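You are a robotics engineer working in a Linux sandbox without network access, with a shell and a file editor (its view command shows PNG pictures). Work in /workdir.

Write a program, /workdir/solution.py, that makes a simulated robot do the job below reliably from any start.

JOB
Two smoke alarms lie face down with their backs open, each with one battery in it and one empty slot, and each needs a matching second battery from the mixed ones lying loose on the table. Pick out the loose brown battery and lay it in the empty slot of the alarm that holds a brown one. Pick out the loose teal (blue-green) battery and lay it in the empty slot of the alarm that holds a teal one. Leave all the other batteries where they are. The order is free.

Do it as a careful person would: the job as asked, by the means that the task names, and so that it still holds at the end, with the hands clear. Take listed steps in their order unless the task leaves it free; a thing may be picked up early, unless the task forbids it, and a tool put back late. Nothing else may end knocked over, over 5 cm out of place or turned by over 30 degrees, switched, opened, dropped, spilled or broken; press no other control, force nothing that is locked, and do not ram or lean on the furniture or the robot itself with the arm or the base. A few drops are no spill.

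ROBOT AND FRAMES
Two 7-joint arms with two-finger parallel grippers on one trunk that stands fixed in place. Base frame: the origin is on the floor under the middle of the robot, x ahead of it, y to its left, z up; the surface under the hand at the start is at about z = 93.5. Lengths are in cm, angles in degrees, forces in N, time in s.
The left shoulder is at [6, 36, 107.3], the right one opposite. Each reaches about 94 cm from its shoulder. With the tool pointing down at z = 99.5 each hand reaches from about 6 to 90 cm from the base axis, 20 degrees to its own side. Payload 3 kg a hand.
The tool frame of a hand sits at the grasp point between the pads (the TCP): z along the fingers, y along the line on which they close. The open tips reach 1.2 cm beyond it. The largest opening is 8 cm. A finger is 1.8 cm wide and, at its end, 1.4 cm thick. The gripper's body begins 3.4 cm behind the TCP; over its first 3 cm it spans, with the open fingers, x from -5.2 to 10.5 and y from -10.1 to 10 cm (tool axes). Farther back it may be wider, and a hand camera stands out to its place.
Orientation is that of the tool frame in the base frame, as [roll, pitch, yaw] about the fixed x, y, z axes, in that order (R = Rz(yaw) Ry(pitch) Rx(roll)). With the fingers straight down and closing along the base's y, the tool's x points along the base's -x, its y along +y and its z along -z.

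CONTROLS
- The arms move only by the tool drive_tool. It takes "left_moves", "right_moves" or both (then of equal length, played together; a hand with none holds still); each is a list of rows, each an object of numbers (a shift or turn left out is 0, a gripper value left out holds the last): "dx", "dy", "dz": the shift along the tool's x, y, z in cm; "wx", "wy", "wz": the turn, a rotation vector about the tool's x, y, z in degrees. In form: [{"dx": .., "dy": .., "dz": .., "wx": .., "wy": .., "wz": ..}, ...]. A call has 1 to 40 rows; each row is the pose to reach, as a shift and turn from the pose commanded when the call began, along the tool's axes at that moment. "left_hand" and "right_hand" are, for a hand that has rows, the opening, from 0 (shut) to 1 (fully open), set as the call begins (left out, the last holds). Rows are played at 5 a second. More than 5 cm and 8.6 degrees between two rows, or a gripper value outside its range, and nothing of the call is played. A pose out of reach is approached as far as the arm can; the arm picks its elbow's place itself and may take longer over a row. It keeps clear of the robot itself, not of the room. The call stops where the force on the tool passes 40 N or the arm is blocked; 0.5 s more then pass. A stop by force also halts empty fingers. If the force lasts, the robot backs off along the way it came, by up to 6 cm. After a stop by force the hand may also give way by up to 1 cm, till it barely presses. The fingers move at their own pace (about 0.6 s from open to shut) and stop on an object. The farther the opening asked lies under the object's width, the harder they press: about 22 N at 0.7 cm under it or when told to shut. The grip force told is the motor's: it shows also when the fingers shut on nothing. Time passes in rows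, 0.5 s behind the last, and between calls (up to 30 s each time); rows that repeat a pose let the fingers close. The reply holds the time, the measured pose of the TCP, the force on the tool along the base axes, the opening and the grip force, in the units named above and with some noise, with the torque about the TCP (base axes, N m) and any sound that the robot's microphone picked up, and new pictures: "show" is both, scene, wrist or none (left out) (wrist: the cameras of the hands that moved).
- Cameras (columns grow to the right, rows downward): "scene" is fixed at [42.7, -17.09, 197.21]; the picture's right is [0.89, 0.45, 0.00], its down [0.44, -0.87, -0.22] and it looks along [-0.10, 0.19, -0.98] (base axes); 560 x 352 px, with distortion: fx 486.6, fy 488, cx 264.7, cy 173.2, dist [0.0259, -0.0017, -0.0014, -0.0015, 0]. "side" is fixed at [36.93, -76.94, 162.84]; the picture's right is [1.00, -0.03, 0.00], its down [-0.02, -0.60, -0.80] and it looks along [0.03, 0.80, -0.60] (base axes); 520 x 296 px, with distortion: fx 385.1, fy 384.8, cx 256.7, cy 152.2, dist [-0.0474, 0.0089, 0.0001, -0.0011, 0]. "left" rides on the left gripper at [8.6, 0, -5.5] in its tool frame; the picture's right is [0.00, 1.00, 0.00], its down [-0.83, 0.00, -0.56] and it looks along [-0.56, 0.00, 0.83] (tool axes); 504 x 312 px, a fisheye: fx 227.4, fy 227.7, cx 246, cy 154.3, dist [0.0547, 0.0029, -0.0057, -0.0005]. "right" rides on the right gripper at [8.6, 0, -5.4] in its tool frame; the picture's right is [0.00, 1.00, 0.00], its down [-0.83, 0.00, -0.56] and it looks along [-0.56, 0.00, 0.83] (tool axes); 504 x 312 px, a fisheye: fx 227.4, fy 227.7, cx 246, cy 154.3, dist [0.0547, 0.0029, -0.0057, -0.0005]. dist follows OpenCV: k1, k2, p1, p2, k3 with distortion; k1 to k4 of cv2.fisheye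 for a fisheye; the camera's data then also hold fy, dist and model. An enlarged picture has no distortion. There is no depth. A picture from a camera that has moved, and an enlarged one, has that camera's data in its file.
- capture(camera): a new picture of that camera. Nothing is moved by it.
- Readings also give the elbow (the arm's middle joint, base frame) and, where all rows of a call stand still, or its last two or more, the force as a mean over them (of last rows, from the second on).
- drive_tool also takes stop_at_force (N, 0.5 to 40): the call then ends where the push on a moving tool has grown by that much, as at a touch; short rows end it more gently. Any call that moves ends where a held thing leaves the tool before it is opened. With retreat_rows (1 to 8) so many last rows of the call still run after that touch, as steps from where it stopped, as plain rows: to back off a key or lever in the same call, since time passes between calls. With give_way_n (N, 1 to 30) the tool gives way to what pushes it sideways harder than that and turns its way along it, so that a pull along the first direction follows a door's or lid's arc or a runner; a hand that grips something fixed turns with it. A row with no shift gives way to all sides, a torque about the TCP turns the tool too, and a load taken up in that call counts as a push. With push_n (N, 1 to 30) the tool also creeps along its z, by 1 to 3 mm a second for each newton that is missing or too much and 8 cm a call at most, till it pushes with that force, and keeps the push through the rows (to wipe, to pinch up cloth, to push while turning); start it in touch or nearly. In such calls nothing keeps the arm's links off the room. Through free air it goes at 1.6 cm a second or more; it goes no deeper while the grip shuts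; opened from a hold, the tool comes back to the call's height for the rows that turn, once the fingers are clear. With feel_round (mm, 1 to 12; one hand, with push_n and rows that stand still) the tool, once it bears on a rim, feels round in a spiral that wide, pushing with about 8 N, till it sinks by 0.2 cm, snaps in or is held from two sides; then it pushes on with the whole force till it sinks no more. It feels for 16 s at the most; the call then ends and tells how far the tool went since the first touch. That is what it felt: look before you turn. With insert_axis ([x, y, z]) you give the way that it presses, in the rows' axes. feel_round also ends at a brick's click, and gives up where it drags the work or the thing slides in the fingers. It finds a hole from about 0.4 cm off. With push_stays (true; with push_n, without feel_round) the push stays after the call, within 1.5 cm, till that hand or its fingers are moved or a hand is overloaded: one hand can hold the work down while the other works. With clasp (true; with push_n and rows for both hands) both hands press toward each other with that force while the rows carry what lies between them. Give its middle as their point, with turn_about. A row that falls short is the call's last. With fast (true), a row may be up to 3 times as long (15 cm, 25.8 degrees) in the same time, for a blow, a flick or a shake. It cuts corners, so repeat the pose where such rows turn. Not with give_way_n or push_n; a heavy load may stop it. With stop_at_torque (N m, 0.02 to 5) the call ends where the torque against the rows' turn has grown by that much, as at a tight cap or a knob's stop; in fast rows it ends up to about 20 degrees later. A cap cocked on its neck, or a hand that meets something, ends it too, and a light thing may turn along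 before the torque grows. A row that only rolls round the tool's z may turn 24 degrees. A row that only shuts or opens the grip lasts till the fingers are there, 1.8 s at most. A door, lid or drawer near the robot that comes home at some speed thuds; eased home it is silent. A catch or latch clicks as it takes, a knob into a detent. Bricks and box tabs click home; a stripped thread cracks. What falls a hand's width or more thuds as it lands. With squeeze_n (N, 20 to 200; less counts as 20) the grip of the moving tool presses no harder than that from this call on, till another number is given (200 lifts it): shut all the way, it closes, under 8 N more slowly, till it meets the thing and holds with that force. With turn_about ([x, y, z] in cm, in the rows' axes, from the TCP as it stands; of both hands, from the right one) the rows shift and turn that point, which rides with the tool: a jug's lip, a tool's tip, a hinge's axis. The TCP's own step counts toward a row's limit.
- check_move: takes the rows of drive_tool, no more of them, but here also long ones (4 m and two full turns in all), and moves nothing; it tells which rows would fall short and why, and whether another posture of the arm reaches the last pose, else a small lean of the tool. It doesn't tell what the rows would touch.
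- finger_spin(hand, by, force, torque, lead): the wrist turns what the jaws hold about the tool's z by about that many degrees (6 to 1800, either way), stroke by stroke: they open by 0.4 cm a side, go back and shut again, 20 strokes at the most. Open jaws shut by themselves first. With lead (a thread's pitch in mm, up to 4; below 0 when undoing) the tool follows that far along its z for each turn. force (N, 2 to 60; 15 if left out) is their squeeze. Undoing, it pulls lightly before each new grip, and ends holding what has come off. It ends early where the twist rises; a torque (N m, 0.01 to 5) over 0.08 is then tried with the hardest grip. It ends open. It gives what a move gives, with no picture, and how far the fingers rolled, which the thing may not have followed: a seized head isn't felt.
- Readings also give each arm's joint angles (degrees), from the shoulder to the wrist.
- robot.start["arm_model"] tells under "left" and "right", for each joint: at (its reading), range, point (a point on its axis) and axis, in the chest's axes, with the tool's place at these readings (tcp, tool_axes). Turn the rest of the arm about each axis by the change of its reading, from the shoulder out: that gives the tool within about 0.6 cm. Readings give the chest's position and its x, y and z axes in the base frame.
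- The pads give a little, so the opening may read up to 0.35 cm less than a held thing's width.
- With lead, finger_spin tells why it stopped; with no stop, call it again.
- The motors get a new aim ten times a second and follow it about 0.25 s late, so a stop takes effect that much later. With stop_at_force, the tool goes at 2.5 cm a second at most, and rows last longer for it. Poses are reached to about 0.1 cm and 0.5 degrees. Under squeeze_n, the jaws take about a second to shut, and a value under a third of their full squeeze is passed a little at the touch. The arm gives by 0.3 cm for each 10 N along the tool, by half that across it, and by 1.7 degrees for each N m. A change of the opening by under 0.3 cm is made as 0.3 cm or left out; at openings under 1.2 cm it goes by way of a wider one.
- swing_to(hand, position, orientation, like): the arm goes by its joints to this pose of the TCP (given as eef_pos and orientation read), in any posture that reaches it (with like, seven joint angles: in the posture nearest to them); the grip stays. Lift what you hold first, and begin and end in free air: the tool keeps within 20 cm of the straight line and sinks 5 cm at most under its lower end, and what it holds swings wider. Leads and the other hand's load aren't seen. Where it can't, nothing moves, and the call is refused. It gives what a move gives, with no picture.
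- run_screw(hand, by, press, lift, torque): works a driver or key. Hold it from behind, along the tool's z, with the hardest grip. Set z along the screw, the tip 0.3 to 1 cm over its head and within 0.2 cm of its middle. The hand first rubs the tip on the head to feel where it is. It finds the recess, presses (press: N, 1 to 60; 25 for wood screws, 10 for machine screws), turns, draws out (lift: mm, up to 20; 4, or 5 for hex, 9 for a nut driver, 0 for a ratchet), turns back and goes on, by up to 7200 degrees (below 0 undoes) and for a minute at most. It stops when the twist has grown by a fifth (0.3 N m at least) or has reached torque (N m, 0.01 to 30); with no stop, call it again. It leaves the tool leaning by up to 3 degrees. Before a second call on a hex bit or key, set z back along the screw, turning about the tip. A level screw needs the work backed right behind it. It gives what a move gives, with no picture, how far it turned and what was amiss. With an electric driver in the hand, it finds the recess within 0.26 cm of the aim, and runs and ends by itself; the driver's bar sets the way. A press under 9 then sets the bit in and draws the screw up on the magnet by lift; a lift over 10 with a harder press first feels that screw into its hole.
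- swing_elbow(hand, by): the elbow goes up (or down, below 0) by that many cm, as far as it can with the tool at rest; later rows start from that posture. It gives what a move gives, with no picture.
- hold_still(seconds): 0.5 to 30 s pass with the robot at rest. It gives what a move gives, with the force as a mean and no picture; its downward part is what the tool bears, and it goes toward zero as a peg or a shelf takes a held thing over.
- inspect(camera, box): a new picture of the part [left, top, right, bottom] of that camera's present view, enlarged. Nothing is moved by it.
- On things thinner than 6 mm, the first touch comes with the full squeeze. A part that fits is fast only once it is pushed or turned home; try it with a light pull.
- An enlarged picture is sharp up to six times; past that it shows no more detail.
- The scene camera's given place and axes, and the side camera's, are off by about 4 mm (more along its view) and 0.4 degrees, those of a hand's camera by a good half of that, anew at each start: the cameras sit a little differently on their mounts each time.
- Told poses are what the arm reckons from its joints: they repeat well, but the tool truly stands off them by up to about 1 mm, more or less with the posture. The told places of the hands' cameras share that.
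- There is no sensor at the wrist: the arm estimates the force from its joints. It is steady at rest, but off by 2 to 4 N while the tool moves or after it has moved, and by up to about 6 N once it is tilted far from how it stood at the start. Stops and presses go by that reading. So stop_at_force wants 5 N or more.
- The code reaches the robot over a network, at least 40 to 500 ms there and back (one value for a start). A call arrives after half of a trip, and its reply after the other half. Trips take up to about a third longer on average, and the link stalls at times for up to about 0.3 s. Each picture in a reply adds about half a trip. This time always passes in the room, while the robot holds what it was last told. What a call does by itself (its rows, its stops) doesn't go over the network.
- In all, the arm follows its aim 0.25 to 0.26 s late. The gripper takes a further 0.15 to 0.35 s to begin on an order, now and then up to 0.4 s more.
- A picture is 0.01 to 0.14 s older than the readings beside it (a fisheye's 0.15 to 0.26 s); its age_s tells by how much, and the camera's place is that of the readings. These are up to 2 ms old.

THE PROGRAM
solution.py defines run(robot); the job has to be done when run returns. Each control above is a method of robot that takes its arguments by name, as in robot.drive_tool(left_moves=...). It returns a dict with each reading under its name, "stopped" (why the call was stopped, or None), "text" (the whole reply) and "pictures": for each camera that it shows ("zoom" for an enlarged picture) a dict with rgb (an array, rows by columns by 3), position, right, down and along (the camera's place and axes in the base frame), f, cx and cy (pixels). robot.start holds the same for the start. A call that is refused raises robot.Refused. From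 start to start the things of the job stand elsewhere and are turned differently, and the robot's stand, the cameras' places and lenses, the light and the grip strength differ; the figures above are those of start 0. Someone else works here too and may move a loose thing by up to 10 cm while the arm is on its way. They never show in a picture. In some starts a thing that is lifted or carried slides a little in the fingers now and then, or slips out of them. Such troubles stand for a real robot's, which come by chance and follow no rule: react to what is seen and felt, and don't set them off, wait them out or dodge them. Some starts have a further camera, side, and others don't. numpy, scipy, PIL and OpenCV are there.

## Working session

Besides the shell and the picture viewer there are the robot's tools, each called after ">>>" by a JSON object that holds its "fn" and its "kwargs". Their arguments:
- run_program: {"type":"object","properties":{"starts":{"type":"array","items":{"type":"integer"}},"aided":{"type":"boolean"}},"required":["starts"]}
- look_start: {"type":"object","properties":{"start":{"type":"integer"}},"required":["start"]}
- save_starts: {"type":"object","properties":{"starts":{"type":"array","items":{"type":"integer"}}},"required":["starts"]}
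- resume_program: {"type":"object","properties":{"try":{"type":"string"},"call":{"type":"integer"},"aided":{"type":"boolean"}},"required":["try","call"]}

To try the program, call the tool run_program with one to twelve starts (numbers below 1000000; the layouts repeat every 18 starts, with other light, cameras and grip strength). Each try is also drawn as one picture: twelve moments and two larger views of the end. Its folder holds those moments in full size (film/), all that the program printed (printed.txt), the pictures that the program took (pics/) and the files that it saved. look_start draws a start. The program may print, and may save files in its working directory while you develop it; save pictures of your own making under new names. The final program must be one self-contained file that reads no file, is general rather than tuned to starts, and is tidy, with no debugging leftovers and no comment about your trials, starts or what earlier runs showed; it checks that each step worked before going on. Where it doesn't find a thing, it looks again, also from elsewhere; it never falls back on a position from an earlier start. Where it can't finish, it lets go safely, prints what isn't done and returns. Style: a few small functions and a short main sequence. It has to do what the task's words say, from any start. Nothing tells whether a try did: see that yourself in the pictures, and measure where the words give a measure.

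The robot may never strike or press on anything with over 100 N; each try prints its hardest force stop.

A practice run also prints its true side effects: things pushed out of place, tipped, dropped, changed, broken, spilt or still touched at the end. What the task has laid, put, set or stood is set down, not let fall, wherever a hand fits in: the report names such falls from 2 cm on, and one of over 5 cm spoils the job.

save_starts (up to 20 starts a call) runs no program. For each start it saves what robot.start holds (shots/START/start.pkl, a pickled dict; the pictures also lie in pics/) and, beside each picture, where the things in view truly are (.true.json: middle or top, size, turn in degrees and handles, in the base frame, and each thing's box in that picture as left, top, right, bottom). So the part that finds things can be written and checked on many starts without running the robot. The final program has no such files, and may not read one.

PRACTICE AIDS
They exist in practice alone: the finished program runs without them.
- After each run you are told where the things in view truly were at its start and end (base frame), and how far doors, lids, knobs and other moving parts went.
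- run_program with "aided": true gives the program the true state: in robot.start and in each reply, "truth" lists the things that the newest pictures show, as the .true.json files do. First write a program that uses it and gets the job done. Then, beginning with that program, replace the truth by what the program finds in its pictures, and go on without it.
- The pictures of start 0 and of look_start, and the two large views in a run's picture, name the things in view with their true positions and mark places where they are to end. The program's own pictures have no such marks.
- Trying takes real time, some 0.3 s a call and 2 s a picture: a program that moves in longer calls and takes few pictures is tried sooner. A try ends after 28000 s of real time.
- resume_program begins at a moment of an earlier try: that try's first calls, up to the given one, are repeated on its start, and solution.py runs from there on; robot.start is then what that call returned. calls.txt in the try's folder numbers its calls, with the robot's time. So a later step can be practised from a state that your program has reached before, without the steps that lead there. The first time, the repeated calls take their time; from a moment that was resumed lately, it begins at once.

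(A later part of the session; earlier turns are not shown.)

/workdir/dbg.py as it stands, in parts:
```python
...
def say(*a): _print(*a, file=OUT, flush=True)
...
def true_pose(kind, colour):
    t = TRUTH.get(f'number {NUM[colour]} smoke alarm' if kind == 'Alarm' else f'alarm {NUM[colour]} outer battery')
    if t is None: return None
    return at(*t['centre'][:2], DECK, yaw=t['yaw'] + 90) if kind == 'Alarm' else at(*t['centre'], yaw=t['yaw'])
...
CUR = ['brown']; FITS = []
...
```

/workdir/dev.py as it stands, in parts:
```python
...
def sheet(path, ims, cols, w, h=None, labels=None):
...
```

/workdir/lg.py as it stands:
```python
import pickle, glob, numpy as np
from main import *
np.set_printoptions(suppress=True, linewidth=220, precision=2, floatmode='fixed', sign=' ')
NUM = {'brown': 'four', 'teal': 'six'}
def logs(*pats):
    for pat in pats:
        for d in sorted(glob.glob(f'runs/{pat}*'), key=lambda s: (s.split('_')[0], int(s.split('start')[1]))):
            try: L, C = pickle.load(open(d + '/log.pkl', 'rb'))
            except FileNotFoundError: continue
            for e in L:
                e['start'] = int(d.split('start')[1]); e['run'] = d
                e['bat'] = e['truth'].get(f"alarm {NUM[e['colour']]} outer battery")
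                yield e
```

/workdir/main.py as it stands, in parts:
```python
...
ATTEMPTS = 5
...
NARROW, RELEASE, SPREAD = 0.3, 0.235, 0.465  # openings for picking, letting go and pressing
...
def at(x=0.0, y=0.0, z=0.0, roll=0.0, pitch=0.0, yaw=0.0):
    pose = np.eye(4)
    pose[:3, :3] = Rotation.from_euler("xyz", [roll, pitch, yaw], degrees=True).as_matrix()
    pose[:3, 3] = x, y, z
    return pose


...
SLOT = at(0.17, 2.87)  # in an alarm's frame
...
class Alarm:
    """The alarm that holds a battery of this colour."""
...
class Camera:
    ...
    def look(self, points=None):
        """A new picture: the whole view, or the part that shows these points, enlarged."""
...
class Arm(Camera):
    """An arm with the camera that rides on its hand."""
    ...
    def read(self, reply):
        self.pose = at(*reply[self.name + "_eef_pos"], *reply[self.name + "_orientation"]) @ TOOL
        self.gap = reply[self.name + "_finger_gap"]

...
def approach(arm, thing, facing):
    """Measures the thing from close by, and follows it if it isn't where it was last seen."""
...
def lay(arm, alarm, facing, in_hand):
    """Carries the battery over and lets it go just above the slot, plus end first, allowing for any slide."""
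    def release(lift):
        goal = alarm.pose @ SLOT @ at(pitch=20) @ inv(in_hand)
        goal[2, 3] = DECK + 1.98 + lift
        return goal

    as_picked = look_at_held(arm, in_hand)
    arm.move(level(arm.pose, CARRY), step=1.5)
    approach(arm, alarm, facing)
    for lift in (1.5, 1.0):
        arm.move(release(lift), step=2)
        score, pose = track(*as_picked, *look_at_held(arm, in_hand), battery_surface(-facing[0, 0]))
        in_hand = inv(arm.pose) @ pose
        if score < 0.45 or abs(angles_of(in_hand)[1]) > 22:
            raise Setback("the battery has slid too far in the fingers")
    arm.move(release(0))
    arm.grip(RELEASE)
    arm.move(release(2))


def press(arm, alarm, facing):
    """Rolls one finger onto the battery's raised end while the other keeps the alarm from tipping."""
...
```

>>> {"fn": "run_program", "kwargs": {"starts": [40021,51233,62447,73659,84871,95083], "aided": true}}

```text
start 40021: the program ran to its end; ended at 102 s after 83 calls; force stops 2, the hardest at 40 N; side effects: none; picture: runs/014_start40021/film.png
truly, at the start (base frame, cm): alarm four outer battery middle [36.8, -31.3, 94.2], turned -23.0 degrees; alarm four outer battery slot top [50.1, -17.1, 96.3], turned -90.0 degrees; alarm six outer battery middle [51.5, -9.1, 94.2], turned -51.0 degrees; alarm six outer battery slot top [50.1, 7.9, 96.3], turned -90.0 degrees; alarm six inner battery middle [49.9, 6.3, 97.0], turned -180.0 degrees; number six smoke alarm middle [50.0, 5.0, 95.8], turned -90.0 degrees; number four smoke alarm middle [50.0, -20.0, 95.8], turned -90.0 degrees; alarm four inner battery middle [49.9, -18.7, 97.0], turned -180.0 degrees; new battery middle [33.0, -20.0, 94.2], turned -20.0 degrees; alarm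 back plate middle [60.0, -38.0, 93.8], turned -90.0 degrees; spent battery middle [45.0, -7.5, 94.2], turned -50.0 degrees; load button middle [62.4, 15.4, 95.8], slid to -0.0 (shut 0.0, open 0.2); rechargeable battery middle [33.0, 5.0, 94.2], turned 30.0 degrees; battery tester middle [65.0, 17.0, 95.4], turned -86.0 degrees
truly, at the end (base frame, cm): alarm four outer battery middle [50.3, -17.1, 97.0], turned -2.0 degrees; alarm four outer battery slot top [50.3, -17.1, 96.3], turned -92.0 degrees; alarm six outer battery middle [50.3, 7.9, 97.0], turned -1.0 degrees; alarm six outer battery slot top [50.3, 7.8, 96.3], turned -91.0 degrees; pen middle [58.0, 42.0, 94.0], turned -78.0 degrees; test record pad middle [59.0, 60.0, 93.8], turned -87.0 degrees; alarm back plate middle [60.0, -38.0, 93.8], turned -90.0 degrees; empty battery carton middle [65.5, 48.5, 95.0], turned -76.0 degrees; new battery box front clip middle [68.1, -66.0, 97.9], turned to -0.0 degrees (shut 0.0, open 95.0); number four smoke alarm middle [50.0, -20.0, 95.8], turned -92.0 degrees; alarm four inner battery middle [49.9, -18.6, 97.0], turned 178.0 degrees; new battery middle [33.0, -20.0, 94.2], turned -20.0 degrees; new battery box left clip middle [73.4, -57.1, 97.9], turned to -0.0 degrees (shut 0.0, open 95.0); rubber stamp middle [70.0, 65.5, 97.4], turned -98.0 degrees; ink pad middle [59.4, 76.5, 94.0], turned -88.0 degrees; new battery middle [72.5, -59.9, 94.5], turned 3.0 degrees
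truly, parts that move: load button slides from 0 (shut) to 2 (open) mm: -0 at the start, -0 to -0 on the way, -0 at the end; new battery box front clip turns from 0 (shut) to 95 (open) degrees: -0 at the start, -0 to -0 on the way, -0 at the end; new battery box left clip turns from 0 (shut) to 95 (open) degrees: -0 at the start, -0 to -0 on the way, -0 at the end; alarm four outer battery slot spring slides from 0 (shut) to 4 (open) mm: -0 at the start, -0 to 2.2 on the way, 2.2 at the end; alarm four inner battery slot spring slides from 0 (shut) to 4 (open) mm: 2 at the start, 2 to 2.2 on the way, 2 at the end; alarm six inner battery slot spring slides from 0 (shut) to 4 (open) mm: 2.1 at the start, 2.1 to 2.2 on the way, 2.1 at the end; alarm six outer battery slot spring slides from 0 (shut) to 4 (open) mm: -0 at the start, -0 to 2.2 on the way, 2.1 at the end
The brown battery is in its slot.
The teal battery is in its slot.

start 51233: the program ran to its end; ended at 146 s after 88 calls; force stops 0; side effects: none; picture: runs/014_start51233/film.png
truly, at the start (base frame, cm): alarm four outer battery middle [56.2, -2.9, 94.2], turned -129.0 degrees; alarm four outer battery slot top [45.1, -12.1, 96.3], turned -90.0 degrees; alarm six outer battery middle [30.3, -19.4, 94.2], turned 174.0 degrees; alarm six outer battery slot top [45.1, 12.9, 96.3], turned -90.0 degrees; alarm six inner battery middle [44.9, 11.3, 97.0], turned -180.0 degrees; number six smoke alarm middle [45.0, 10.0, 95.8], turned -90.0 degrees; alarm six outer battery slot spring middle [42.5, 12.9, 96.9], slid to -0.0 (shut 0.0, open 0.4); load button middle [57.4, 20.4, 95.8], slid to -0.0 (shut 0.0, open 0.2); battery tester middle [60.0, 22.0, 95.4], turned -86.0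 degrees; alarm back plate middle [55.0, -33.0, 93.8], turned -90.0 degrees; alarm back plate middle [70.0, 5.0, 93.8], turned -90.0 degrees; number five smoke alarm middle [72.0, -36.6, 96.0], turned -78.0 degrees; spent battery middle [40.0, -2.5, 94.2], turned -50.0 degrees; number four smoke alarm middle [45.0, -15.0, 95.8], turned -90.0 degrees; alarm four inner battery middle [44.9, -13.7, 97.0], turned -180.0 degrees; new battery box left clip middle [68.3, -52.1, 97.9], turned to -0.0 degrees (shut 0.0, open 95.0)
truly, at the end (base frame, cm): alarm four outer battery middle [45.4, -11.9, 97.0], turned -2.0 degrees; alarm four outer battery slot top [45.4, -11.9, 96.3], turned -92.0 degrees; alarm six outer battery middle [45.3, 12.9, 97.0], turned -1.0 degrees; alarm six outer battery slot top [45.3, 12.8, 96.3], turned -91.0 degrees; pen middle [53.0, 47.0, 94.0], turned -78.0 degrees; empty battery carton middle [60.5, 53.5, 95.0], turned -76.0 degrees; test record pad middle [54.0, 65.0, 93.8], turned -87.0 degrees; new battery box front clip middle [63.1, -61.0, 97.9], turned to -0.0 degrees (shut 0.0, open 95.0); alarm back plate middle [55.0, -33.0, 93.8], turned -90.0 degrees; new battery box lid middle [68.7, -60.8, 98.7], turned -87.0 degrees; new battery middle [67.1, -56.4, 94.5], turned 3.0 degrees; new battery middle [67.5, -54.9, 94.5], turned 3.0 degrees; new battery middle [67.1, -57.9, 94.5], turned -177.0 degrees; new battery middle [67.2, -59.4, 94.5], turned 3.0 degrees; rechargeable battery middle [69.0, 51.0, 94.2], turned -11.0 degrees; new battery middle [67.3, -62.3, 94.5], turned 3.0 degrees
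truly, parts that move: alarm six outer battery slot spring slides from 0 (shut) to 4 (open) mm: -0 at the start, -0 to 2.2 on the way, 2.1 at the end; load button slides from 0 (shut) to 2 (open) mm: -0 at the start, -0 to -0 on the way, -0 at the end; new battery box left clip turns from 0 (shut) to 95 (open) degrees: -0 at the start, -0 to -0 on the way, -0 at the end; alarm four outer battery slot spring slides from 0 (shut) to 4 (open) mm: -0 at the start, -0 to 2.2 on the way, 2.2 at the end; new battery box front clip turns from 0 (shut) to 95 (open) degrees: -0 at the start, -0 to -0 on the way, -0 at the end; alarm four inner battery slot spring slides from 0 (shut) to 4 (open) mm: 2 at the start, 2 to 2.2 on the way, 2 at the end; alarm six inner battery slot spring slides from 0 (shut) to 4 (open) mm: 2.1 at the start, 2.1 to 2.2 on the way, 2.1 at the end
The brown battery is in its slot.
The teal battery is in its slot.

start 62447: the program ran to its end; ended at 120 s after 81 calls; force stops 0; side effects: none; picture: runs/014_start62447/film.png
truly, at the start (base frame, cm): alarm four outer battery middle [56.2, -2.9, 94.2], turned -129.0 degrees; alarm four outer battery slot top [45.1, -12.1, 96.3], turned -90.0 degrees; alarm six outer battery middle [30.3, -19.4, 94.2], turned 174.0 degrees; alarm six outer battery slot top [45.1, 12.9, 96.3], turned -90.0 degrees; alarm six inner battery middle [44.9, 11.3, 97.0], turned -180.0 degrees; number six smoke alarm middle [45.0, 10.0, 95.8], turned -90.0 degrees; load button middle [57.4, 20.4, 95.8], slid to -0.0 (shut 0.0, open 0.2); number four smoke alarm middle [45.0, -15.0, 95.8], turned -90.0 degrees; alarm four inner battery middle [44.9, -13.7, 97.0], turned -180.0 degrees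; alarm back plate middle [55.0, -33.0, 93.8], turned -90.0 degrees; battery tester middle [60.0, 22.0, 95.4], turned -86.0 degrees; spent battery middle [40.0, -2.5, 94.2], turned -50.0 degrees; rechargeable battery middle [28.0, 10.0, 94.2], turned 30.0 degrees; new battery middle [28.0, -15.0, 94.2], turned -20.0 degrees; alarm back plate middle [70.0, 5.0, 93.8], turned -90.0 degrees; number five smoke alarm middle [72.0, -36.5, 96.0], turned -78.0 degrees
truly, at the end (base frame, cm): alarm four outer battery middle [45.1, -12.2, 97.7], turned 0.0 degrees; alarm four outer battery slot top [45.1, -12.1, 96.3], turned -90.0 degrees; alarm six outer battery middle [45.2, 12.8, 97.0], turned 0.0 degrees; alarm six outer battery slot top [45.2, 12.8, 96.3], turned -90.0 degrees; pen middle [53.0, 47.0, 94.0], turned -78.0 degrees; empty battery carton middle [60.5, 53.5, 95.0], turned -76.0 degrees; test record pad middle [54.0, 65.0, 93.8], turned -87.0 degrees; new battery box front clip middle [63.1, -61.0, 97.9], turned to -0.0 degrees (shut 0.0, open 95.0); alarm back plate middle [55.0, -33.0, 93.8], turned -90.0 degrees; new battery box left clip middle [68.4, -52.1, 97.9], turned to -0.0 degrees (shut 0.0, open 95.0); new battery box lid middle [68.7, -60.7, 98.7], turned -87.0 degrees; new battery middle [67.1, -56.4, 94.5], turned 3.0 degrees; new battery middle [67.5, -54.9, 94.5], turned 3.0 degrees; new battery middle [67.1, -57.9, 94.5], turned -177.0 degrees; new battery middle [67.2, -59.3, 94.5], turned 3.0 degrees; rechargeable battery middle [69.0, 51.0, 94.2], turned -11.0 degrees
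truly, parts that move: load button slides from 0 (shut) to 2 (open) mm: -0 at the start, -0 to -0 on the way, -0 at the end; new battery box front clip turns from 0 (shut) to 95 (open) degrees: -0 at the start, -0 to -0 on the way, -0 at the end; new battery box left clip turns from 0 (shut) to 95 (open) degrees: -0 at the start, -0 to -0 on the way, -0 at the end; alarm four outer battery slot spring slides from 0 (shut) to 4 (open) mm: -0 at the start, -0 to -0 on the way, -0 at the end; alarm six outer battery slot spring slides from 0 (shut) to 4 (open) mm: -0 at the start, -0 to 2.2 on the way, 2.1 at the end; alarm four inner battery slot spring slides from 0 (shut) to 4 (open) mm: 2 at the start, 2 to 2 on the way, 2 at the end; alarm six inner battery slot spring slides from 0 (shut) to 4 (open) mm: 2.1 at the start, 2.1 to 2.2 on the way, 2.1 at the end
The brown battery is in its slot.
The teal battery is in its slot.

start 73659: the program ran to its end; ended at 117 s after 87 calls; force stops 0; side effects: none; picture: runs/014_start73659/film.png
truly, at the start (base frame, cm): alarm four outer battery middle [54.7, -19.6, 94.2], turned 156.0 degrees; alarm four outer battery slot top [45.1, -17.1, 96.3], turned -90.0 degrees; alarm six outer battery middle [37.3, -0.7, 94.2], turned 85.0 degrees; alarm six outer battery slot top [45.1, 7.9, 96.3], turned -90.0 degrees; alarm back plate middle [55.0, -38.0, 93.8], turned -90.0 degrees; alarm six inner battery middle [44.9, 6.3, 97.0], turned -180.0 degrees; alarm six outer battery slot spring middle [42.5, 7.9, 96.9], slid to -0.0 (shut 0.0, open 0.4); number six smoke alarm middle [45.0, 5.0, 95.8], turned -90.0 degrees; number five smoke alarm middle [72.0, -41.5, 96.0], turned -78.0 degrees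; number four smoke alarm middle [45.0, -20.0, 95.8], turned -90.0 degrees; alarm four inner battery middle [44.9, -18.7, 97.0], turned -180.0 degrees; load button middle [57.4, 15.4, 95.8], slid to -0.0 (shut 0.0, open 0.2); alarm four outer battery slot spring middle [42.5, -17.1, 96.9], slid to -0.0 (shut 0.0, open 0.4); new battery box left clip middle [68.4, -57.1, 97.9], turned to -0.0 degrees (shut 0.0, open 95.0); battery tester middle [60.0, 17.0, 95.4], turned -86.0 degrees; spent battery middle [40.0, -7.5, 94.2], turned -50.0 degrees
truly, at the end (base frame, cm): alarm four outer battery middle [45.1, -17.1, 97.0], turned -2.0 degrees; alarm four outer battery slot top [45.1, -17.0, 96.3], turned -91.0 degrees; alarm six outer battery middle [45.3, 8.0, 97.0], turned -2.0 degrees; alarm six outer battery slot top [45.3, 8.0, 96.3], turned -92.0 degrees; pen middle [53.0, 42.0, 94.0], turned -78.0 degrees; test record pad middle [54.0, 60.0, 93.8], turned -87.0 degrees; alarm back plate middle [55.0, -38.0, 93.8], turned -90.0 degrees; empty battery carton middle [60.5, 48.5, 95.0], turned -76.0 degrees; new battery box front clip middle [63.1, -66.0, 97.9], turned to -0.0 degrees (shut 0.0, open 95.0); new battery box left clip middle [68.4, -57.1, 97.9], turned to -0.0 degrees (shut 0.0, open 95.0); rubber stamp middle [65.0, 65.5, 97.4], turned -98.0 degrees; number four smoke alarm middle [44.9, -19.9, 95.8], turned -91.0 degrees; new battery box lid middle [68.7, -65.7, 98.7], turned -87.0 degrees; new battery middle [67.5, -59.9, 94.5], turned 3.0 degrees; new battery middle [67.1, -61.4, 94.5], turned 3.0 degrees; rechargeable battery middle [69.0, 46.0, 94.2], turned -11.0 degrees
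truly, parts that move: alarm six outer battery slot spring slides from 0 (shut) to 4 (open) mm: -0 at the start, -0 to 2.2 on the way, 2.1 at the end; load button slides from 0 (shut) to 2 (open) mm: -0 at the start, -0 to -0 on the way, -0 at the end; alarm four outer battery slot spring slides from 0 (shut) to 4 (open) mm: -0 at the start, -0 to 2.2 on the way, 2.2 at the end; new battery box left clip turns from 0 (shut) to 95 (open) degrees: -0 at the start, -0 to -0 on the way, -0 at the end; new battery box front clip turns from 0 (shut) to 95 (open) degrees: -0 at the start, -0 to -0 on the way, -0 at the end; alarm four inner battery slot spring slides from 0 (shut) to 4 (open) mm: 2 at the start, 2 to 2.2 on the way, 2 at the end; alarm five test button slides from 0 (shut) to 1 (open) mm: -0 at the start, -0 to -0 on the way, -0 at the end; alarm six inner battery slot spring slides from 0 (shut) to 4 (open) mm: 2.1 at the start, 2.1 to 2.2 on the way, 2.1 at the end
The brown battery is in its slot.
The teal battery is in its slot.

start 84871: the program ran to its end; ended at 119 s after 86 calls; force stops 0; side effects: none; picture: runs/014_start84871/film.png
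truly, at the start (base frame, cm): alarm four outer battery middle [39.6, 10.6, 94.2], turned 48.0 degrees; alarm four outer battery slot top [50.1, -12.1, 96.3], turned -90.0 degrees; alarm six outer battery middle [52.3, 19.7, 94.2], turned 2.0 degrees; alarm six outer battery slot top [50.1, 12.9, 96.3], turned -90.0 degrees; alarm six outer battery slot spring middle [47.5, 12.9, 96.9], slid to -0.0 (shut 0.0, open 0.4); alarm six inner battery middle [49.9, 11.3, 97.0], turned -180.0 degrees; load button middle [62.4, 20.4, 95.8], slid to -0.0 (shut 0.0, open 0.2); alarm four inner battery middle [49.9, -13.7, 97.0], turned -180.0 degrees; number six smoke alarm middle [50.0, 10.0, 95.8], turned -90.0 degrees; number four smoke alarm middle [50.0, -15.0, 95.8], turned -90.0 degrees; battery tester middle [65.0, 22.0, 95.4], turned -86.0 degrees; alarm four outer battery slot spring middle [47.5, -12.1, 96.9], slid to -0.0 (shut 0.0, open 0.4); alarm back plate middle [60.0, -33.0, 93.8], turned -90.0 degrees; pen middle [58.0, 47.0, 94.0], turned -78.0 degrees; rechargeable battery middle [33.0, 10.0, 94.2], turned 30.0 degrees; number one smoke alarm middle [87.1, -15.9, 96.0], turned -73.0 degrees
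truly, at the end (base frame, cm): alarm four outer battery middle [50.3, -11.9, 97.0], turned -2.0 degrees; alarm four outer battery slot top [50.3, -11.9, 96.3], turned -92.0 degrees; alarm six outer battery middle [50.4, 12.8, 97.0], turned -2.0 degrees; alarm six outer battery slot top [50.4, 12.9, 96.3], turned -92.0 degrees; pen middle [58.0, 47.0, 94.0], turned -78.0 degrees; empty battery carton middle [65.5, 53.5, 95.0], turned -76.0 degrees; alarm back plate middle [60.0, -33.0, 93.8], turned -90.0 degrees; new battery box lid middle [73.7, -60.8, 98.7], turned -87.0 degrees; new battery middle [72.1, -56.4, 94.5], turned 3.0 degrees; new battery middle [72.5, -54.9, 94.5], turned 3.0 degrees; rechargeable battery middle [74.0, 51.0, 94.2], turned -11.0 degrees; new battery middle [72.3, -62.3, 94.5], turned 3.0 degrees; new battery box middle [73.7, -60.8, 96.1], turned -87.0 degrees; number four smoke alarm middle [50.1, -14.8, 95.8], turned -92.0 degrees; rubber stamp middle [70.0, 70.5, 97.4], turned -98.0 degrees
truly, parts that move: alarm six outer battery slot spring slides from 0 (shut) to 4 (open) mm: -0 at the start, -0 to 2.2 on the way, 2.1 at the end; load button slides from 0 (shut) to 2 (open) mm: -0 at the start, -0 to -0 on the way, -0 at the end; alarm four outer battery slot spring slides from 0 (shut) to 4 (open) mm: -0 at the start, -0 to 2.2 on the way, 2.2 at the end; alarm five test button slides from 0 (shut) to 1 (open) mm: -0 at the start, -0 to -0 on the way, -0 at the end; alarm one test button slides from 0 (shut) to 1 (open) mm: -0 at the start, -0 to -0 on the way, -0 at the end; new battery box front clip turns from 0 (shut) to 95 (open) degrees: -0 at the start, -0 to -0 on the way, -0 at the end; new battery box left clip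 turns from 0 (shut) to 95 (open) degrees: -0 at the start, -0 to -0 on the way, -0 at the end; tester needle turns from 0 (shut) to 92 (open) degrees: 0 at the start, 0 to 0 on the way, 0 at the end
The brown battery is in its slot.
The teal battery is in its slot.

start 95083: the program ran to its end; ended at 110 s after 84 calls; force stops 0; side effects: none; picture: runs/014_start95083/film.png
truly, at the start (base frame, cm): alarm four outer battery middle [36.8, -31.3, 94.2], turned -23.0 degrees; alarm four outer battery slot top [50.1, -17.1, 96.3], turned -90.0 degrees; alarm six outer battery middle [51.5, -9.1, 94.2], turned -51.0 degrees; alarm six outer battery slot top [50.1, 7.9, 96.3], turned -90.0 degrees; number four smoke alarm middle [50.0, -20.0, 95.8], turned -90.0 degrees; alarm four inner battery middle [49.9, -18.7, 97.0], turned -180.0 degrees; alarm six inner battery middle [49.9, 6.3, 97.0], turned -180.0 degrees; number six smoke alarm middle [50.0, 5.0, 95.8], turned -90.0 degrees; alarm back plate middle [60.0, -38.0, 93.8], turned -90.0 degrees; new battery middle [33.0, -20.0, 94.2], turned -20.0 degrees; spent battery middle [45.0, -7.5, 94.2], turned -50.0 degrees; load button middle [62.4, 15.4, 95.8], slid to -0.0 (shut 0.0, open 0.2); rechargeable battery middle [33.0, 5.0, 94.2], turned 30.0 degrees; battery tester middle [65.0, 17.0, 95.4], turned -86.0 degrees; number five smoke alarm middle [77.0, -41.5, 96.0], turned -78.0 degrees; alarm back plate middle [75.0, 0.0, 93.8], turned -90.0 degrees
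truly, at the end (base frame, cm): alarm four outer battery middle [50.4, -17.0, 97.0], turned -2.0 degrees; alarm four outer battery slot top [50.4, -17.0, 96.3], turned -92.0 degrees; alarm six outer battery middle [50.3, 8.0, 97.0], turned -1.0 degrees; alarm six outer battery slot top [50.3, 8.0, 96.3], turned -91.0 degrees; pen middle [58.0, 42.0, 94.0], turned -78.0 degrees; test record pad middle [59.0, 60.0, 93.8], turned -87.0 degrees; alarm back plate middle [60.0, -38.0, 93.8], turned -90.0 degrees; empty battery carton middle [65.5, 48.5, 95.0], turned -76.0 degrees; new battery box front clip middle [68.1, -66.0, 97.9], turned to -0.0 degrees (shut 0.0, open 95.0); number four smoke alarm middle [50.2, -19.9, 95.8], turned -92.0 degrees; alarm four inner battery middle [50.1, -18.6, 97.0], turned 178.0 degrees; new battery middle [33.0, -20.0, 94.2], turned -20.0 degrees; new battery box left clip middle [73.4, -57.1, 97.9], turned to -0.0 degrees (shut 0.0, open 95.0); rubber stamp middle [70.0, 65.5, 97.4], turned -98.0 degrees; ink pad middle [59.4, 76.5, 94.0], turned -88.0 degrees; new battery middle [72.5, -59.9, 94.5], turned 3.0 degrees
truly, parts that move: load button slides from 0 (shut) to 2 (open) mm: -0 at the start, -0 to -0 on the way, -0 at the end; new battery box front clip turns from 0 (shut) to 95 (open) degrees: -0 at the start, -0 to -0 on the way, -0 at the end; new battery box left clip turns from 0 (shut) to 95 (open) degrees: -0 at the start, -0 to -0 on the way, -0 at the end; alarm four outer battery slot spring slides from 0 (shut) to 4 (open) mm: -0 at the start, -0 to 2.2 on the way, 2.2 at the end; alarm four inner battery slot spring slides from 0 (shut) to 4 (open) mm: 2 at the start, 2 to 2.2 on the way, 2 at the end; alarm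 six inner battery slot spring slides from 0 (shut) to 4 (open) mm: 2.1 at the start, 2.1 to 2.2 on the way, 2.1 at the end; alarm six outer battery slot spring slides from 0 (shut) to 4 (open) mm: -0 at the start, -0 to 2.2 on the way, 2.1 at the end
The brown battery is in its slot.
The teal battery is in its slot.
```

```bash
cd /workdir && head -22 runs/014_start62447/log.txt; grep -h "state\|in hand\|press\|!" runs/014_start{40021,51233,73659,84871,95083}/log.txt | grep -v "state empty" | cut -c1-150; cat > t16.py <<'E'
from lg import *
from dev import sheet
E=[e for e in logs('014_start62447') if e['cam']!='scene' and e['colour']=='brown' and ('in_hand' in e or 'state' in e)]
ims=[];lab=[]
for e in E[:6]:
    im=e['pic']['rgb'].astype(float); ims.append(im*190/np.percentile(im,97)); lab.append('/'.join(e['stack'][-3:])+' '+e.get('state',''))
sheet('v/a.png',ims,3,450,450,lab)
E
python t16.py
```

```text
/workdir/runs/014_start62447
   state empty [-0.00 -0.01 -0.00] ([56.2, -2.9, 94.2], 0)
6 t7 scene alarm with a brown battery [ 44.64 -15.03  97.75] yaw 0 fit 0.93 err 
8 t7 scene loose brown battery [55.78 -3.05 94.21] yaw -129 fit 0.68 err [ 0.38 -0.23  0.01] -0.1
   cal 0.90 [-8.57  0.12  5.81]
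14 t17 left loose brown battery [56.15 -3.04 94.21] yaw -129 fit 0.77 err [0.15 0.05 0.01] 0.2
   state empty [-0.00 -0.00 -0.00] ([48.4, -13.5, 100.2], 1)
23 t33 left alarm with a brown battery [ 45.12 -15.06  97.75] yaw -0 fit 0.83 err [ 0.12 -0.06 -0.05] -0.1
   in hand gap 1.32 seen 0.78 [ 0.83  0.01 -0.86] pitch 0.2 true [ 0.76  0.10 -0.91] -0.1
   in hand gap 1.32 seen 0.78 [ 0.81  0.01 -0.85] pitch 0.3 true [ 0.76  0.08 -0.84] -0.6
   state seated [0.82 0.74 0.64] ([45.1, -12.2, 97.7], 7)
33 t45 left alarm with a brown battery [ 45.06 -15.03  97.80] yaw -1 fit 0.78 err [ 0.06 -0.03  0.00] -0.5
>> The brown battery is in its slot.
   state empty [-0.00 -0.00 -0.00] ([30.3, -19.4, 94.2], 0)
40 t55 scene alarm with a teal battery [44.67  9.87 97.77] yaw -0 fit 0.89 err [-0.33 -0.13 -0.03] -0.4
42 t55 scene loose teal battery [ 29.96 -19.42  94.21] yaw 175 fit 0.58 err [0.33 0.05 0.01] 0.5
47 t66 left loose teal battery [ 30.17 -19.45  94.21] yaw 174 fit 0.77 err [0.12 0.07 0.01] 0.1
   state empty [-0.00 -0.00 -0.00] ([48.2, 11.4, 100.0], 1)
57 t84 left alarm with a teal battery [45.17  9.94 97.70] yaw -0 fit 0.78 err [ 0.17 -0.06 -0.10] -0.1
   in hand gap 1.32 seen 0.82 [ 0.92  0.01 -0.95] pitch -0.1 true [ 0.74  0.06 -0.89] -0.3
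   in hand gap 1.32 seen 0.80 [ 0.91  0.01 -0.95] pitch 0.2 true [ 0.70  0.06 -0.87] -0.2
   state laid [0.59 0.77 0.51] ([45.1, 12.9, 97.5], 12)
   in hand gap 1.28 seen 0.88 [ 0.87  0.00 -0.86] pitch -0.1 true [ 0.87  0.07 -0.85] 0.1
   in hand gap 1.28 seen 0.86 [ 0.89  0.00 -0.87] pitch -0.1 true [ 0.84  0.06 -0.87] 0.2
   state laid [0.65 0.87 0.55] ([50.1, -17.1, 97.5], 13)
   ! 35 ['press', 'drive'] stopped in row 18 (right hand): the force on the tool passed its limit at 40 N (the readings are from after the stop); the 
   pressed z 98.96 [-1.7, 1.1, 0.8]
   state seated [0.71 0.37 0.39] ([50.3, -17.1, 97.0], 7)
   in hand gap 1.28 seen 0.80 [ 0.91  0.00 -0.85] pitch 0.0 true [ 0.85  0.07 -0.80] 0.2
   in hand gap 1.28 seen 0.81 [ 0.92  0.00 -0.85] pitch 0.1 true [ 0.88  0.02 -0.80] -0.2
   state laid [0.61 0.81 0.51] ([50.1, 8.0, 97.5], 12)
   ! 73 ['press', 'drive'] stopped in row 16 (right hand): the force on the tool passed its limit at 40 N (the readings are from after the stop); the 
   pressed z 99.06 [-0.4, 0.9, 3.2]
   state seated [0.77 0.39 0.46] ([50.3, 7.9, 97.0], 4)
   in hand gap 1.29 seen 0.83 [ 0.80  0.00 -0.91] pitch 0.2 true [ 0.80  0.05 -0.81] 0.1
   in hand gap 1.29 seen 0.83 [ 0.77  0.00 -0.89] pitch 0.3 true [ 0.83  0.09 -0.87] 0.2
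   state laid [0.59 0.85 0.58] ([45.2, -12.0, 97.5], 14)
   pressed z 99.05 [-4.0, 2.4, 17.9]
   state seated [0.76 0.35 0.42] ([45.4, -11.9, 97.0], 0)
   in hand gap 1.29 seen 0.80 [ 1.01  0.01 -1.01] pitch -0.3 true [ 0.78  0.09 -0.81] 0.1
   in hand gap 1.29 seen 0.78 [ 0.99  0.01 -1.00] pitch -0.1 true [ 0.76 -0.01 -0.78] -0.4
   state laid [0.51 0.75 0.50] ([45.1, 12.8, 97.5], 15)
   pressed z 98.97 [-1.7, 2.5, 23.3]
   state seated [0.68 0.32 0.53] ([45.3, 12.9, 97.0], 0)
   in hand gap 1.32 seen 0.76 [ 0.87 -0.00 -0.85] pitch 0.3 true [ 0.82  0.04 -0.89] -0.0
   in hand gap 1.32 seen 0.76 [ 0.89 -0.00 -0.86] pitch 0.1 true [ 0.76  0.06 -0.87] 0.1
   state laid [0.65 0.83 0.55] ([45.1, -17.1, 97.5], 12)
   pressed z 99.00 [-3.7, -1.5, 17.6]
   state seated [0.64 0.33 0.33] ([45.1, -17.1, 97.0], 0)
   in hand gap 1.32 seen 0.78 [ 0.88 -0.00 -1.00] pitch 3.5 true [ 0.85 -0.04 -1.07] 3.5
   in hand gap 1.32 seen 0.78 [ 0.87 -0.00 -1.00] pitch 3.7 true [ 0.78 -0.03 -1.00] 3.8
   state laid [0.64 0.86 0.57] ([45.1, 7.9, 97.5], 12)
   pressed z 99.01 [-1.8, -4.9, 17.7]
   state seated [0.80 0.44 0.50] ([45.3, 8.0, 97.0], 0)
   in hand gap 1.27 seen 0.87 [ 0.82  0.00 -0.99] pitch -0.0 true [ 0.85 -0.00 -0.94] -0.3
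   in hand gap 1.27 seen 0.86 [ 0.81  0.01 -0.99] pitch 0.1 true [ 0.82  0.06 -1.00] 0.2
   state laid [0.63 0.84 0.57] ([50.1, -12.1, 97.5], 12)
   pressed z 98.97 [-2.9, -2.1, 15.9]
   state seated [0.71 0.37 0.41] ([50.3, -11.9, 97.0], 0)
   in hand gap 1.27 seen 0.88 [ 0.97  0.00 -0.97] pitch 0.1 true [ 0.92 -0.02 -0.93] -0.0
   in hand gap 1.27 seen 0.86 [ 0.97  0.00 -0.97] pitch 0.3 true [ 0.93 -0.05 -0.93] 0.1
   state laid [0.50 0.71 0.49] ([50.1, 12.8, 97.5], 12)
   pressed z 98.96 [-3.3, 2.2, 15.9]
   state seated [0.65 0.32 0.51] ([50.4, 12.8, 97.0], 2)
   in hand gap 1.32 seen 0.86 [ 0.84  0.00 -0.84] pitch 0.2 true [ 0.73  0.01 -0.83] -0.1
   in hand gap 1.32 seen 0.85 [ 0.87  0.00 -0.87] pitch 0.2 true [ 0.76 -0.04 -0.82] -0.0
   state laid [0.60 0.81 0.55] ([50.1, -17.1, 97.5], 12)
   pressed z 98.98 [-5.2, -2.6, 19.0]
   state seated [0.72 0.35 0.42] ([50.4, -17.0, 97.0], 10)
   in hand gap 1.32 seen 0.81 [ 0.95  0.00 -0.88] pitch 0.1 true [ 0.79  0.02 -0.86] -0.0
   in hand gap 1.32 seen 0.82 [ 0.95  0.00 -0.89] pitch 0.1 true [ 0.84  0.00 -0.89] -0.1
   state laid [0.64 0.83 0.53] ([50.1, 7.9, 97.5], 12)
   pressed z 98.99 [-4.3, -3.8, 16.1]
   state seated [0.71 0.35 0.46] ([50.3, 8.0, 97.0], 0)
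```

View /workdir/v/a.png

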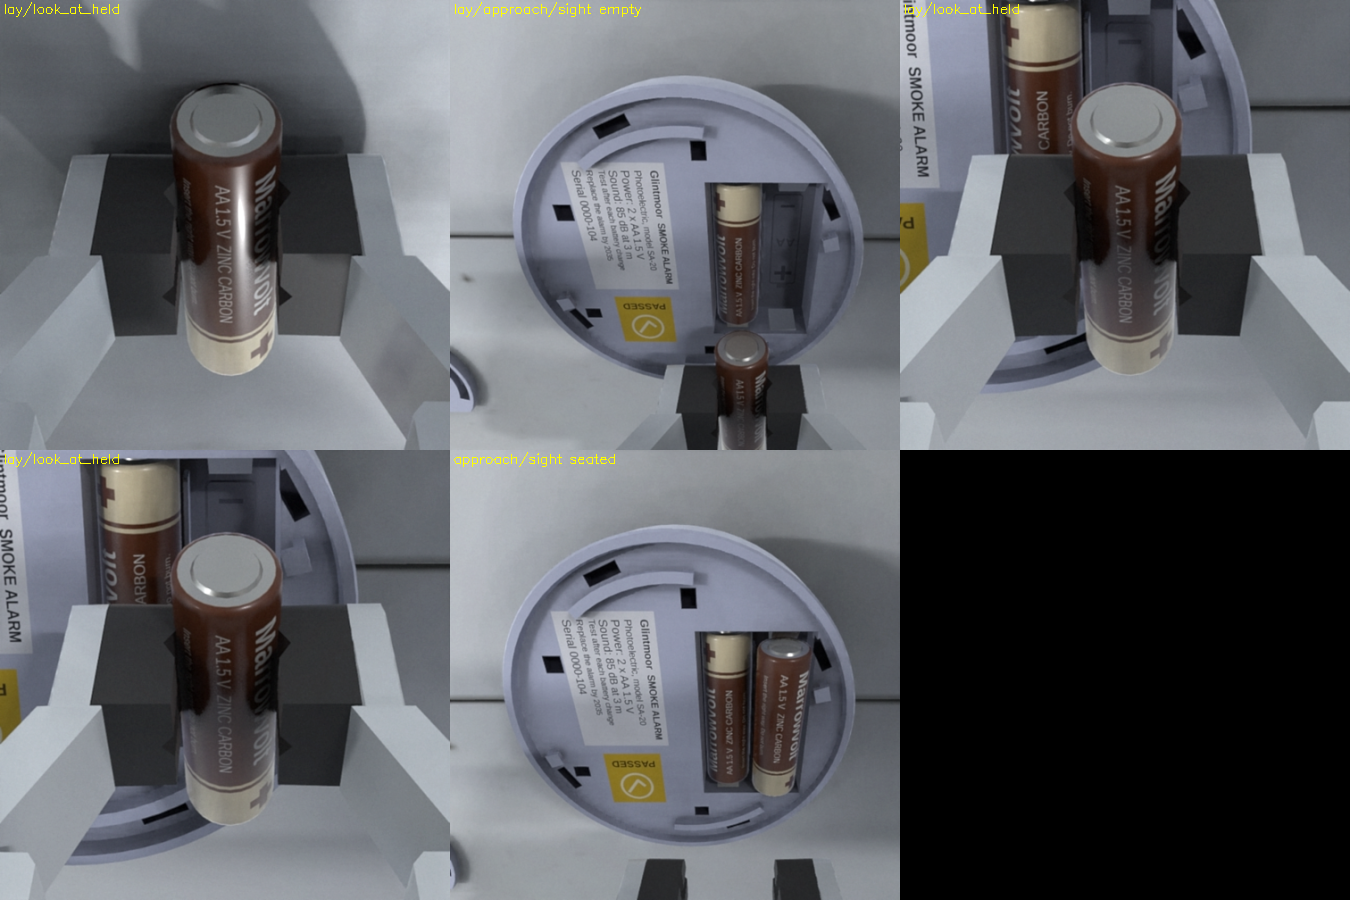

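```bash
cd /workdir && python - <<'E'
s=open('main.py').read()
def rep(a,b):
    global s
    assert s.count(a)==1,(s.count(a),a)
    s=s.replace(a,b)
rep('''    approach(arm, alarm, facing)
    if alarm.slot == "laid":
        press(arm, alarm, facing)
        approach(arm, alarm, facing)
''','''    aside = at(0, -4.5) @ facing  # seen from the side, the battery's height shows
    approach(arm, alarm, aside)
    if alarm.slot == "laid":
        press(arm, alarm, facing)
        approach(arm, alarm, aside)
''')
open('main.py','w').write(s)
E
cat > inj1.py <<'E'

# ---- experiment: release offset
START = int(os.getcwd().split('start')[1]); ATTEMPTS = 1
_lay, _grip, _state = lay, Arm.grip, Alarm.slot_state
STAGE = [0]
def lay(arm, alarm, facing, in_hand):
    global SLOT
    k = 2 * (START % 12) + (alarm.colour == 'teal')
    du = -0.75 + 1.35 * ((k * 7) % 24) / 23
    keep = SLOT; SLOT = at(du) @ keep
    try: _lay(arm, alarm, facing, in_hand)
    finally: SLOT = keep
    STAGE[0] = 1
def grip(arm, opening):
    if opening == RELEASE:
        arm.look(); c = CUR[0]
        say('   RELEASE', c, (inv(true_pose('Alarm', c)) @ true_pose('Battery', c))[:3, 3])
    _grip(arm, opening)
Arm.grip = grip
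def slot_state(alarm, pic):
    s = _state(alarm, pic)
    if STAGE[0] == 1: STAGE[0] = 0; return 'laid'
    return s
Alarm.slot_state = slot_state
E
cat main.py dbg.py inj1.py > solution.py
```

```text
(no output)
```

>>> {"fn": "run_program", "kwargs": {"starts": [1200,1201,1202,1203,1204,1205,1206,1207,1208,1209,1210,1211], "aided": true}}

```text
start 1200: the program ran to its end; ended at 138 s after 89 calls; force stops 0; side effects: none; picture: runs/015_start1200/film.png
truly, at the start (base frame, cm): alarm four outer battery middle [23.1, -8.5, 94.2], turned -6.0 degrees; alarm four outer battery slot top [45.1, -17.1, 96.3], turned -90.0 degrees; alarm six outer battery middle [29.1, 15.0, 94.2], turned 141.0 degrees; alarm six outer battery slot top [45.1, 7.9, 96.3], turned -90.0 degrees; aerosol cap middle [90.0, 30.0, 108.6], turned -75.0 degrees; paint brush middle [71.0, 33.0, 94.3], turned -28.0 degrees; battery tester middle [60.0, 17.0, 95.4], turned -86.0 degrees; load button middle [57.4, 15.4, 95.8], slid to -0.0 (shut 0.0, open 0.2); alarm back plate middle [55.0, -38.0, 93.8], turned -90.0 degrees; number five smoke alarm middle [72.0, -41.5, 96.0], turned -78.0 degrees; jar lid middle [89.5, 42.0, 104.9], turned -80.0 degrees; alarm four inner battery middle [44.9, -18.7, 97.0], turned -180.0 degrees; number four smoke alarm middle [45.0, -20.0, 95.8], turned -90.0 degrees; pen middle [53.0, 42.0, 94.0], turned -78.0 degrees; rechargeable battery middle [69.0, 46.0, 94.2], turned -11.0 degrees; empty battery carton middle [60.5, 48.5, 95.0], turned -76.0 degrees
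truly, at the end (base frame, cm): alarm four outer battery middle [45.2, -17.1, 97.0], turned -1.0 degrees; alarm four outer battery slot top [45.2, -17.0, 96.3], turned -91.0 degrees; alarm six outer battery middle [45.2, 8.1, 97.0], turned -2.0 degrees; alarm six outer battery slot top [45.2, 8.0, 96.3], turned -92.0 degrees; pen middle [53.0, 42.0, 94.0], turned -78.0 degrees; test record pad middle [54.0, 60.0, 93.8], turned -87.0 degrees; alarm back plate middle [55.0, -38.0, 93.8], turned -90.0 degrees; empty battery carton middle [60.5, 48.5, 95.0], turned -76.0 degrees; new battery box front clip middle [63.1, -66.0, 97.9], turned to -0.0 degrees (shut 0.0, open 95.0); new battery box left clip middle [68.4, -57.1, 97.9], turned to -0.0 degrees (shut 0.0, open 95.0); rubber stamp middle [65.0, 65.5, 97.4], turned -98.0 degrees; number four smoke alarm middle [45.1, -19.9, 95.8], turned -91.0 degrees; new battery box lid middle [68.7, -65.7, 98.7], turned -87.0 degrees; new battery middle [67.5, -59.9, 94.5], turned 3.0 degrees; new battery middle [67.1, -61.4, 94.5], turned 3.0 degrees; rechargeable battery middle [69.0, 46.0, 94.2], turned -11.0 degrees
truly, parts that move: load button slides from 0 (shut) to 2 (open) mm: -0 at the start, -0 to -0 on the way, -0 at the end; alarm four outer battery slot spring slides from 0 (shut) to 4 (open) mm: -0 at the start, -0 to 2.2 on the way, 2.2 at the end; new battery box front clip turns from 0 (shut) to 95 (open) degrees: -0 at the start, -0 to -0 on the way, -0 at the end; alarm six outer battery slot spring slides from 0 (shut) to 4 (open) mm: -0 at the start, -0 to 2.2 on the way, 2.1 at the end; alarm four inner battery slot spring slides from 0 (shut) to 4 (open) mm: 2 at the start, 2 to 2.2 on the way, 2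 at the end; new battery box left clip turns from 0 (shut) to 95 (open) degrees: -0 at the start, -0 to -0 on the way, -0 at the end; alarm six inner battery slot spring slides from 0 (shut) to 4 (open) mm: 2.1 at the start, 2.1 to 2.2 on the way, 2.1 at the end
The brown battery is in its slot.
The teal battery is in its slot.

start 1201: the program ran to its end; ended at 120 s after 87 calls; force stops 0; side effects: none; picture: runs/015_start1201/film.png
truly, at the start (base frame, cm): alarm four outer battery middle [39.3, -28.5, 94.2], turned 76.0 degrees; alarm four outer battery slot top [45.1, -12.1, 96.3], turned -90.0 degrees; alarm six outer battery middle [28.7, -3.5, 94.2], turned 101.0 degrees; alarm six outer battery slot top [45.1, 12.9, 96.3], turned -90.0 degrees; alarm six inner battery middle [44.9, 11.3, 97.0], turned -180.0 degrees; load button middle [57.4, 20.4, 95.8], slid to -0.0 (shut 0.0, open 0.2); number six smoke alarm middle [45.0, 10.0, 95.8], turned -90.0 degrees; alarm six outer battery slot spring middle [42.5, 12.9, 96.9], slid to -0.0 (shut 0.0, open 0.4); battery tester middle [60.0, 22.0, 95.4], turned -86.0 degrees; number four smoke alarm middle [45.0, -15.0, 95.8], turned -90.0 degrees; alarm four inner battery middle [44.9, -13.7, 97.0], turned -180.0 degrees; alarm four outer battery slot spring middle [42.5, -12.1, 96.9], slid to -0.0 (shut 0.0, open 0.4); alarm back plate middle [70.0, 5.0, 93.8], turned -90.0 degrees; alarm back plate middle [55.0, -33.0, 93.8], turned -90.0 degrees; spent battery middle [40.0, -2.5, 94.2], turned -50.0 degrees; new battery middle [28.0, -15.0, 94.2], turned -20.0 degrees
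truly, at the end (base frame, cm): alarm four outer battery middle [45.4, -12.1, 97.0], turned -2.0 degrees; alarm four outer battery slot top [45.4, -12.0, 96.3], turned -92.0 degrees; alarm six outer battery middle [45.8, 13.1, 97.0], turned -7.0 degrees; alarm six outer battery slot top [45.8, 13.0, 96.3], turned -97.0 degrees; pen middle [53.0, 47.0, 94.0], turned -78.0 degrees; empty battery carton middle [60.5, 53.5, 95.0], turned -76.0 degrees; test record pad middle [54.0, 65.0, 93.8], turned -87.0 degrees; new battery box front clip middle [63.1, -61.0, 97.9], turned to -0.0 degrees (shut 0.0, open 95.0); alarm back plate middle [55.0, -33.0, 93.8], turned -90.0 degrees; new battery box left clip middle [68.4, -52.1, 97.9], turned to -0.0 degrees (shut 0.0, open 95.0); new battery box lid middle [68.7, -60.7, 98.7], turned -87.0 degrees; new battery middle [67.1, -56.4, 94.5], turned 3.0 degrees; new battery middle [67.5, -54.9, 94.5], turned 3.0 degrees; new battery middle [67.1, -57.9, 94.5], turned -177.0 degrees; new battery middle [67.2, -59.3, 94.5], turned 3.0 degrees; rechargeable battery middle [69.0, 51.0, 94.2], turned -11.0 degrees
truly, parts that move: load button slides from 0 (shut) to 2 (open) mm: -0 at the start, -0 to -0 on the way, -0 at the end; alarm six outer battery slot spring slides from 0 (shut) to 4 (open) mm: -0 at the start, -0 to 2.2 on the way, 2.1 at the end; alarm four outer battery slot spring slides from 0 (shut) to 4 (open) mm: -0 at the start, -0 to 2.2 on the way, 2.2 at the end; new battery box front clip turns from 0 (shut) to 95 (open) degrees: -0 at the start, -0 to -0 on the way, -0 at the end; new battery box left clip turns from 0 (shut) to 95 (open) degrees: -0 at the start, -0 to -0 on the way, -0 at the end; alarm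 four inner battery slot spring slides from 0 (shut) to 4 (open) mm: 2 at the start, 2 to 2.2 on the way, 2 at the end; alarm four test button slides from 0 (shut) to 1 (open) mm: -0 at the start, -0 to -0 on the way, -0 at the end; alarm six inner battery slot spring slides from 0 (shut) to 4 (open) mm: 2.1 at the start, 2.1 to 2.3 on the way, 2.1 at the end
The brown battery is in its slot.
The teal battery is in its slot.

start 1202: the program ran to its end; ended at 122 s after 93 calls; force stops 0; side effects: none; picture: runs/015_start1202/film.png
truly, at the start (base frame, cm): alarm four outer battery middle [40.3, -27.3, 94.2], turned -174.0 degrees; alarm four outer battery slot top [55.1, -12.1, 96.3], turned -90.0 degrees; alarm six outer battery middle [59.4, -4.8, 94.2], turned -117.0 degrees; alarm six outer battery slot top [55.1, 12.9, 96.3], turned -90.0 degrees; load button middle [67.4, 20.4, 95.8], slid to -0.0 (shut 0.0, open 0.2); alarm six inner battery middle [54.9, 11.3, 97.0], turned -180.0 degrees; alarm six outer battery slot spring middle [52.5, 12.9, 96.9], slid to -0.0 (shut 0.0, open 0.4); battery tester middle [70.0, 22.0, 95.4], turned -86.0 degrees; number six smoke alarm middle [55.0, 10.0, 95.8], turned -90.0 degrees; alarm four inner battery middle [54.9, -13.7, 97.0], turned -180.0 degrees; number four smoke alarm middle [55.0, -15.0, 95.8], turned -90.0 degrees; alarm back plate middle [80.0, 5.0, 93.8], turned -90.0 degrees; spent battery middle [50.0, -2.5, 94.2], turned -50.0 degrees; rechargeable battery middle [38.0, 10.0, 94.2], turned 30.0 degrees; new battery middle [38.0, -15.0, 94.2], turned -20.0 degrees; paint brush middle [81.0, 38.0, 94.3], turned -28.0 degrees
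truly, at the end (base frame, cm): alarm four outer battery middle [55.3, -11.9, 97.0], turned -1.0 degrees; alarm four outer battery slot top [55.3, -12.0, 96.3], turned -91.0 degrees; alarm six outer battery middle [55.4, 13.1, 97.0], turned -1.0 degrees; alarm six outer battery slot top [55.4, 13.0, 96.3], turned -91.0 degrees; pen middle [63.0, 47.0, 94.0], turned -78.0 degrees; empty battery carton middle [70.5, 53.5, 95.0], turned -76.0 degrees; alarm back plate middle [65.0, -33.0, 93.8], turned -90.0 degrees; new battery middle [38.0, -15.0, 94.2], turned -20.0 degrees
truly, parts that move: load button slides from 0 (shut) to 2 (open) mm: -0 at the start, -0 to -0 on the way, -0 at the end; alarm six outer battery slot spring slides from 0 (shut) to 4 (open) mm: -0 at the start, -0 to 2.2 on the way, 2.1 at the end; new battery box front clip turns from 0 (shut) to 95 (open) degrees: -0 at the start, -0 to -0 on the way, -0 at the end; alarm four outer battery slot spring slides from 0 (shut) to 4 (open) mm: -0 at the start, -0 to 2.2 on the way, 2.2 at the end; alarm four inner battery slot spring slides from 0 (shut) to 4 (open) mm: 2 at the start, 2 to 2.2 on the way, 2 at the end; alarm six inner battery slot spring slides from 0 (shut) to 4 (open) mm: 2.1 at the start, 2.1 to 2.2 on the way, 2.1 at the end
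The brown battery is in its slot.
The teal battery is in its slot.

start 1203: the program ran to its end; ended at 90 s after 59 calls; force stops 0; side effects: none; picture: runs/015_start1203/film.png
truly, at the start (base frame, cm): alarm four outer battery middle [27.8, -21.5, 94.2], turned 107.0 degrees; alarm four outer battery slot top [45.1, -12.1, 96.3], turned -90.0 degrees; alarm six outer battery middle [39.3, 23.9, 94.2], turned -44.0 degrees; alarm six outer battery slot top [45.1, 12.9, 96.3], turned -90.0 degrees; load button middle [57.4, 20.4, 95.8], slid to -0.0 (shut 0.0, open 0.2); battery tester middle [60.0, 22.0, 95.4], turned -86.0 degrees; aerosol cap middle [90.0, 35.0, 108.6], turned -75.0 degrees; paint brush middle [71.0, 38.0, 94.3], turned -28.0 degrees; alarm back plate middle [70.0, 5.0, 93.8], turned -90.0 degrees; alarm six inner battery middle [44.9, 11.3, 97.0], turned -180.0 degrees; test aerosol can middle [90.0, 35.0, 100.8], turned -75.0 degrees; number six smoke alarm middle [45.0, 10.0, 95.8], turned -90.0 degrees; alarm six outer battery slot spring middle [42.5, 12.9, 96.9], slid to -0.0 (shut 0.0, open 0.4); alarm four inner battery middle [44.9, -13.7, 97.0], turned -180.0 degrees; number four smoke alarm middle [45.0, -15.0, 95.8], turned -90.0 degrees; alarm back plate middle [55.0, -33.0, 93.8], turned -90.0 degrees
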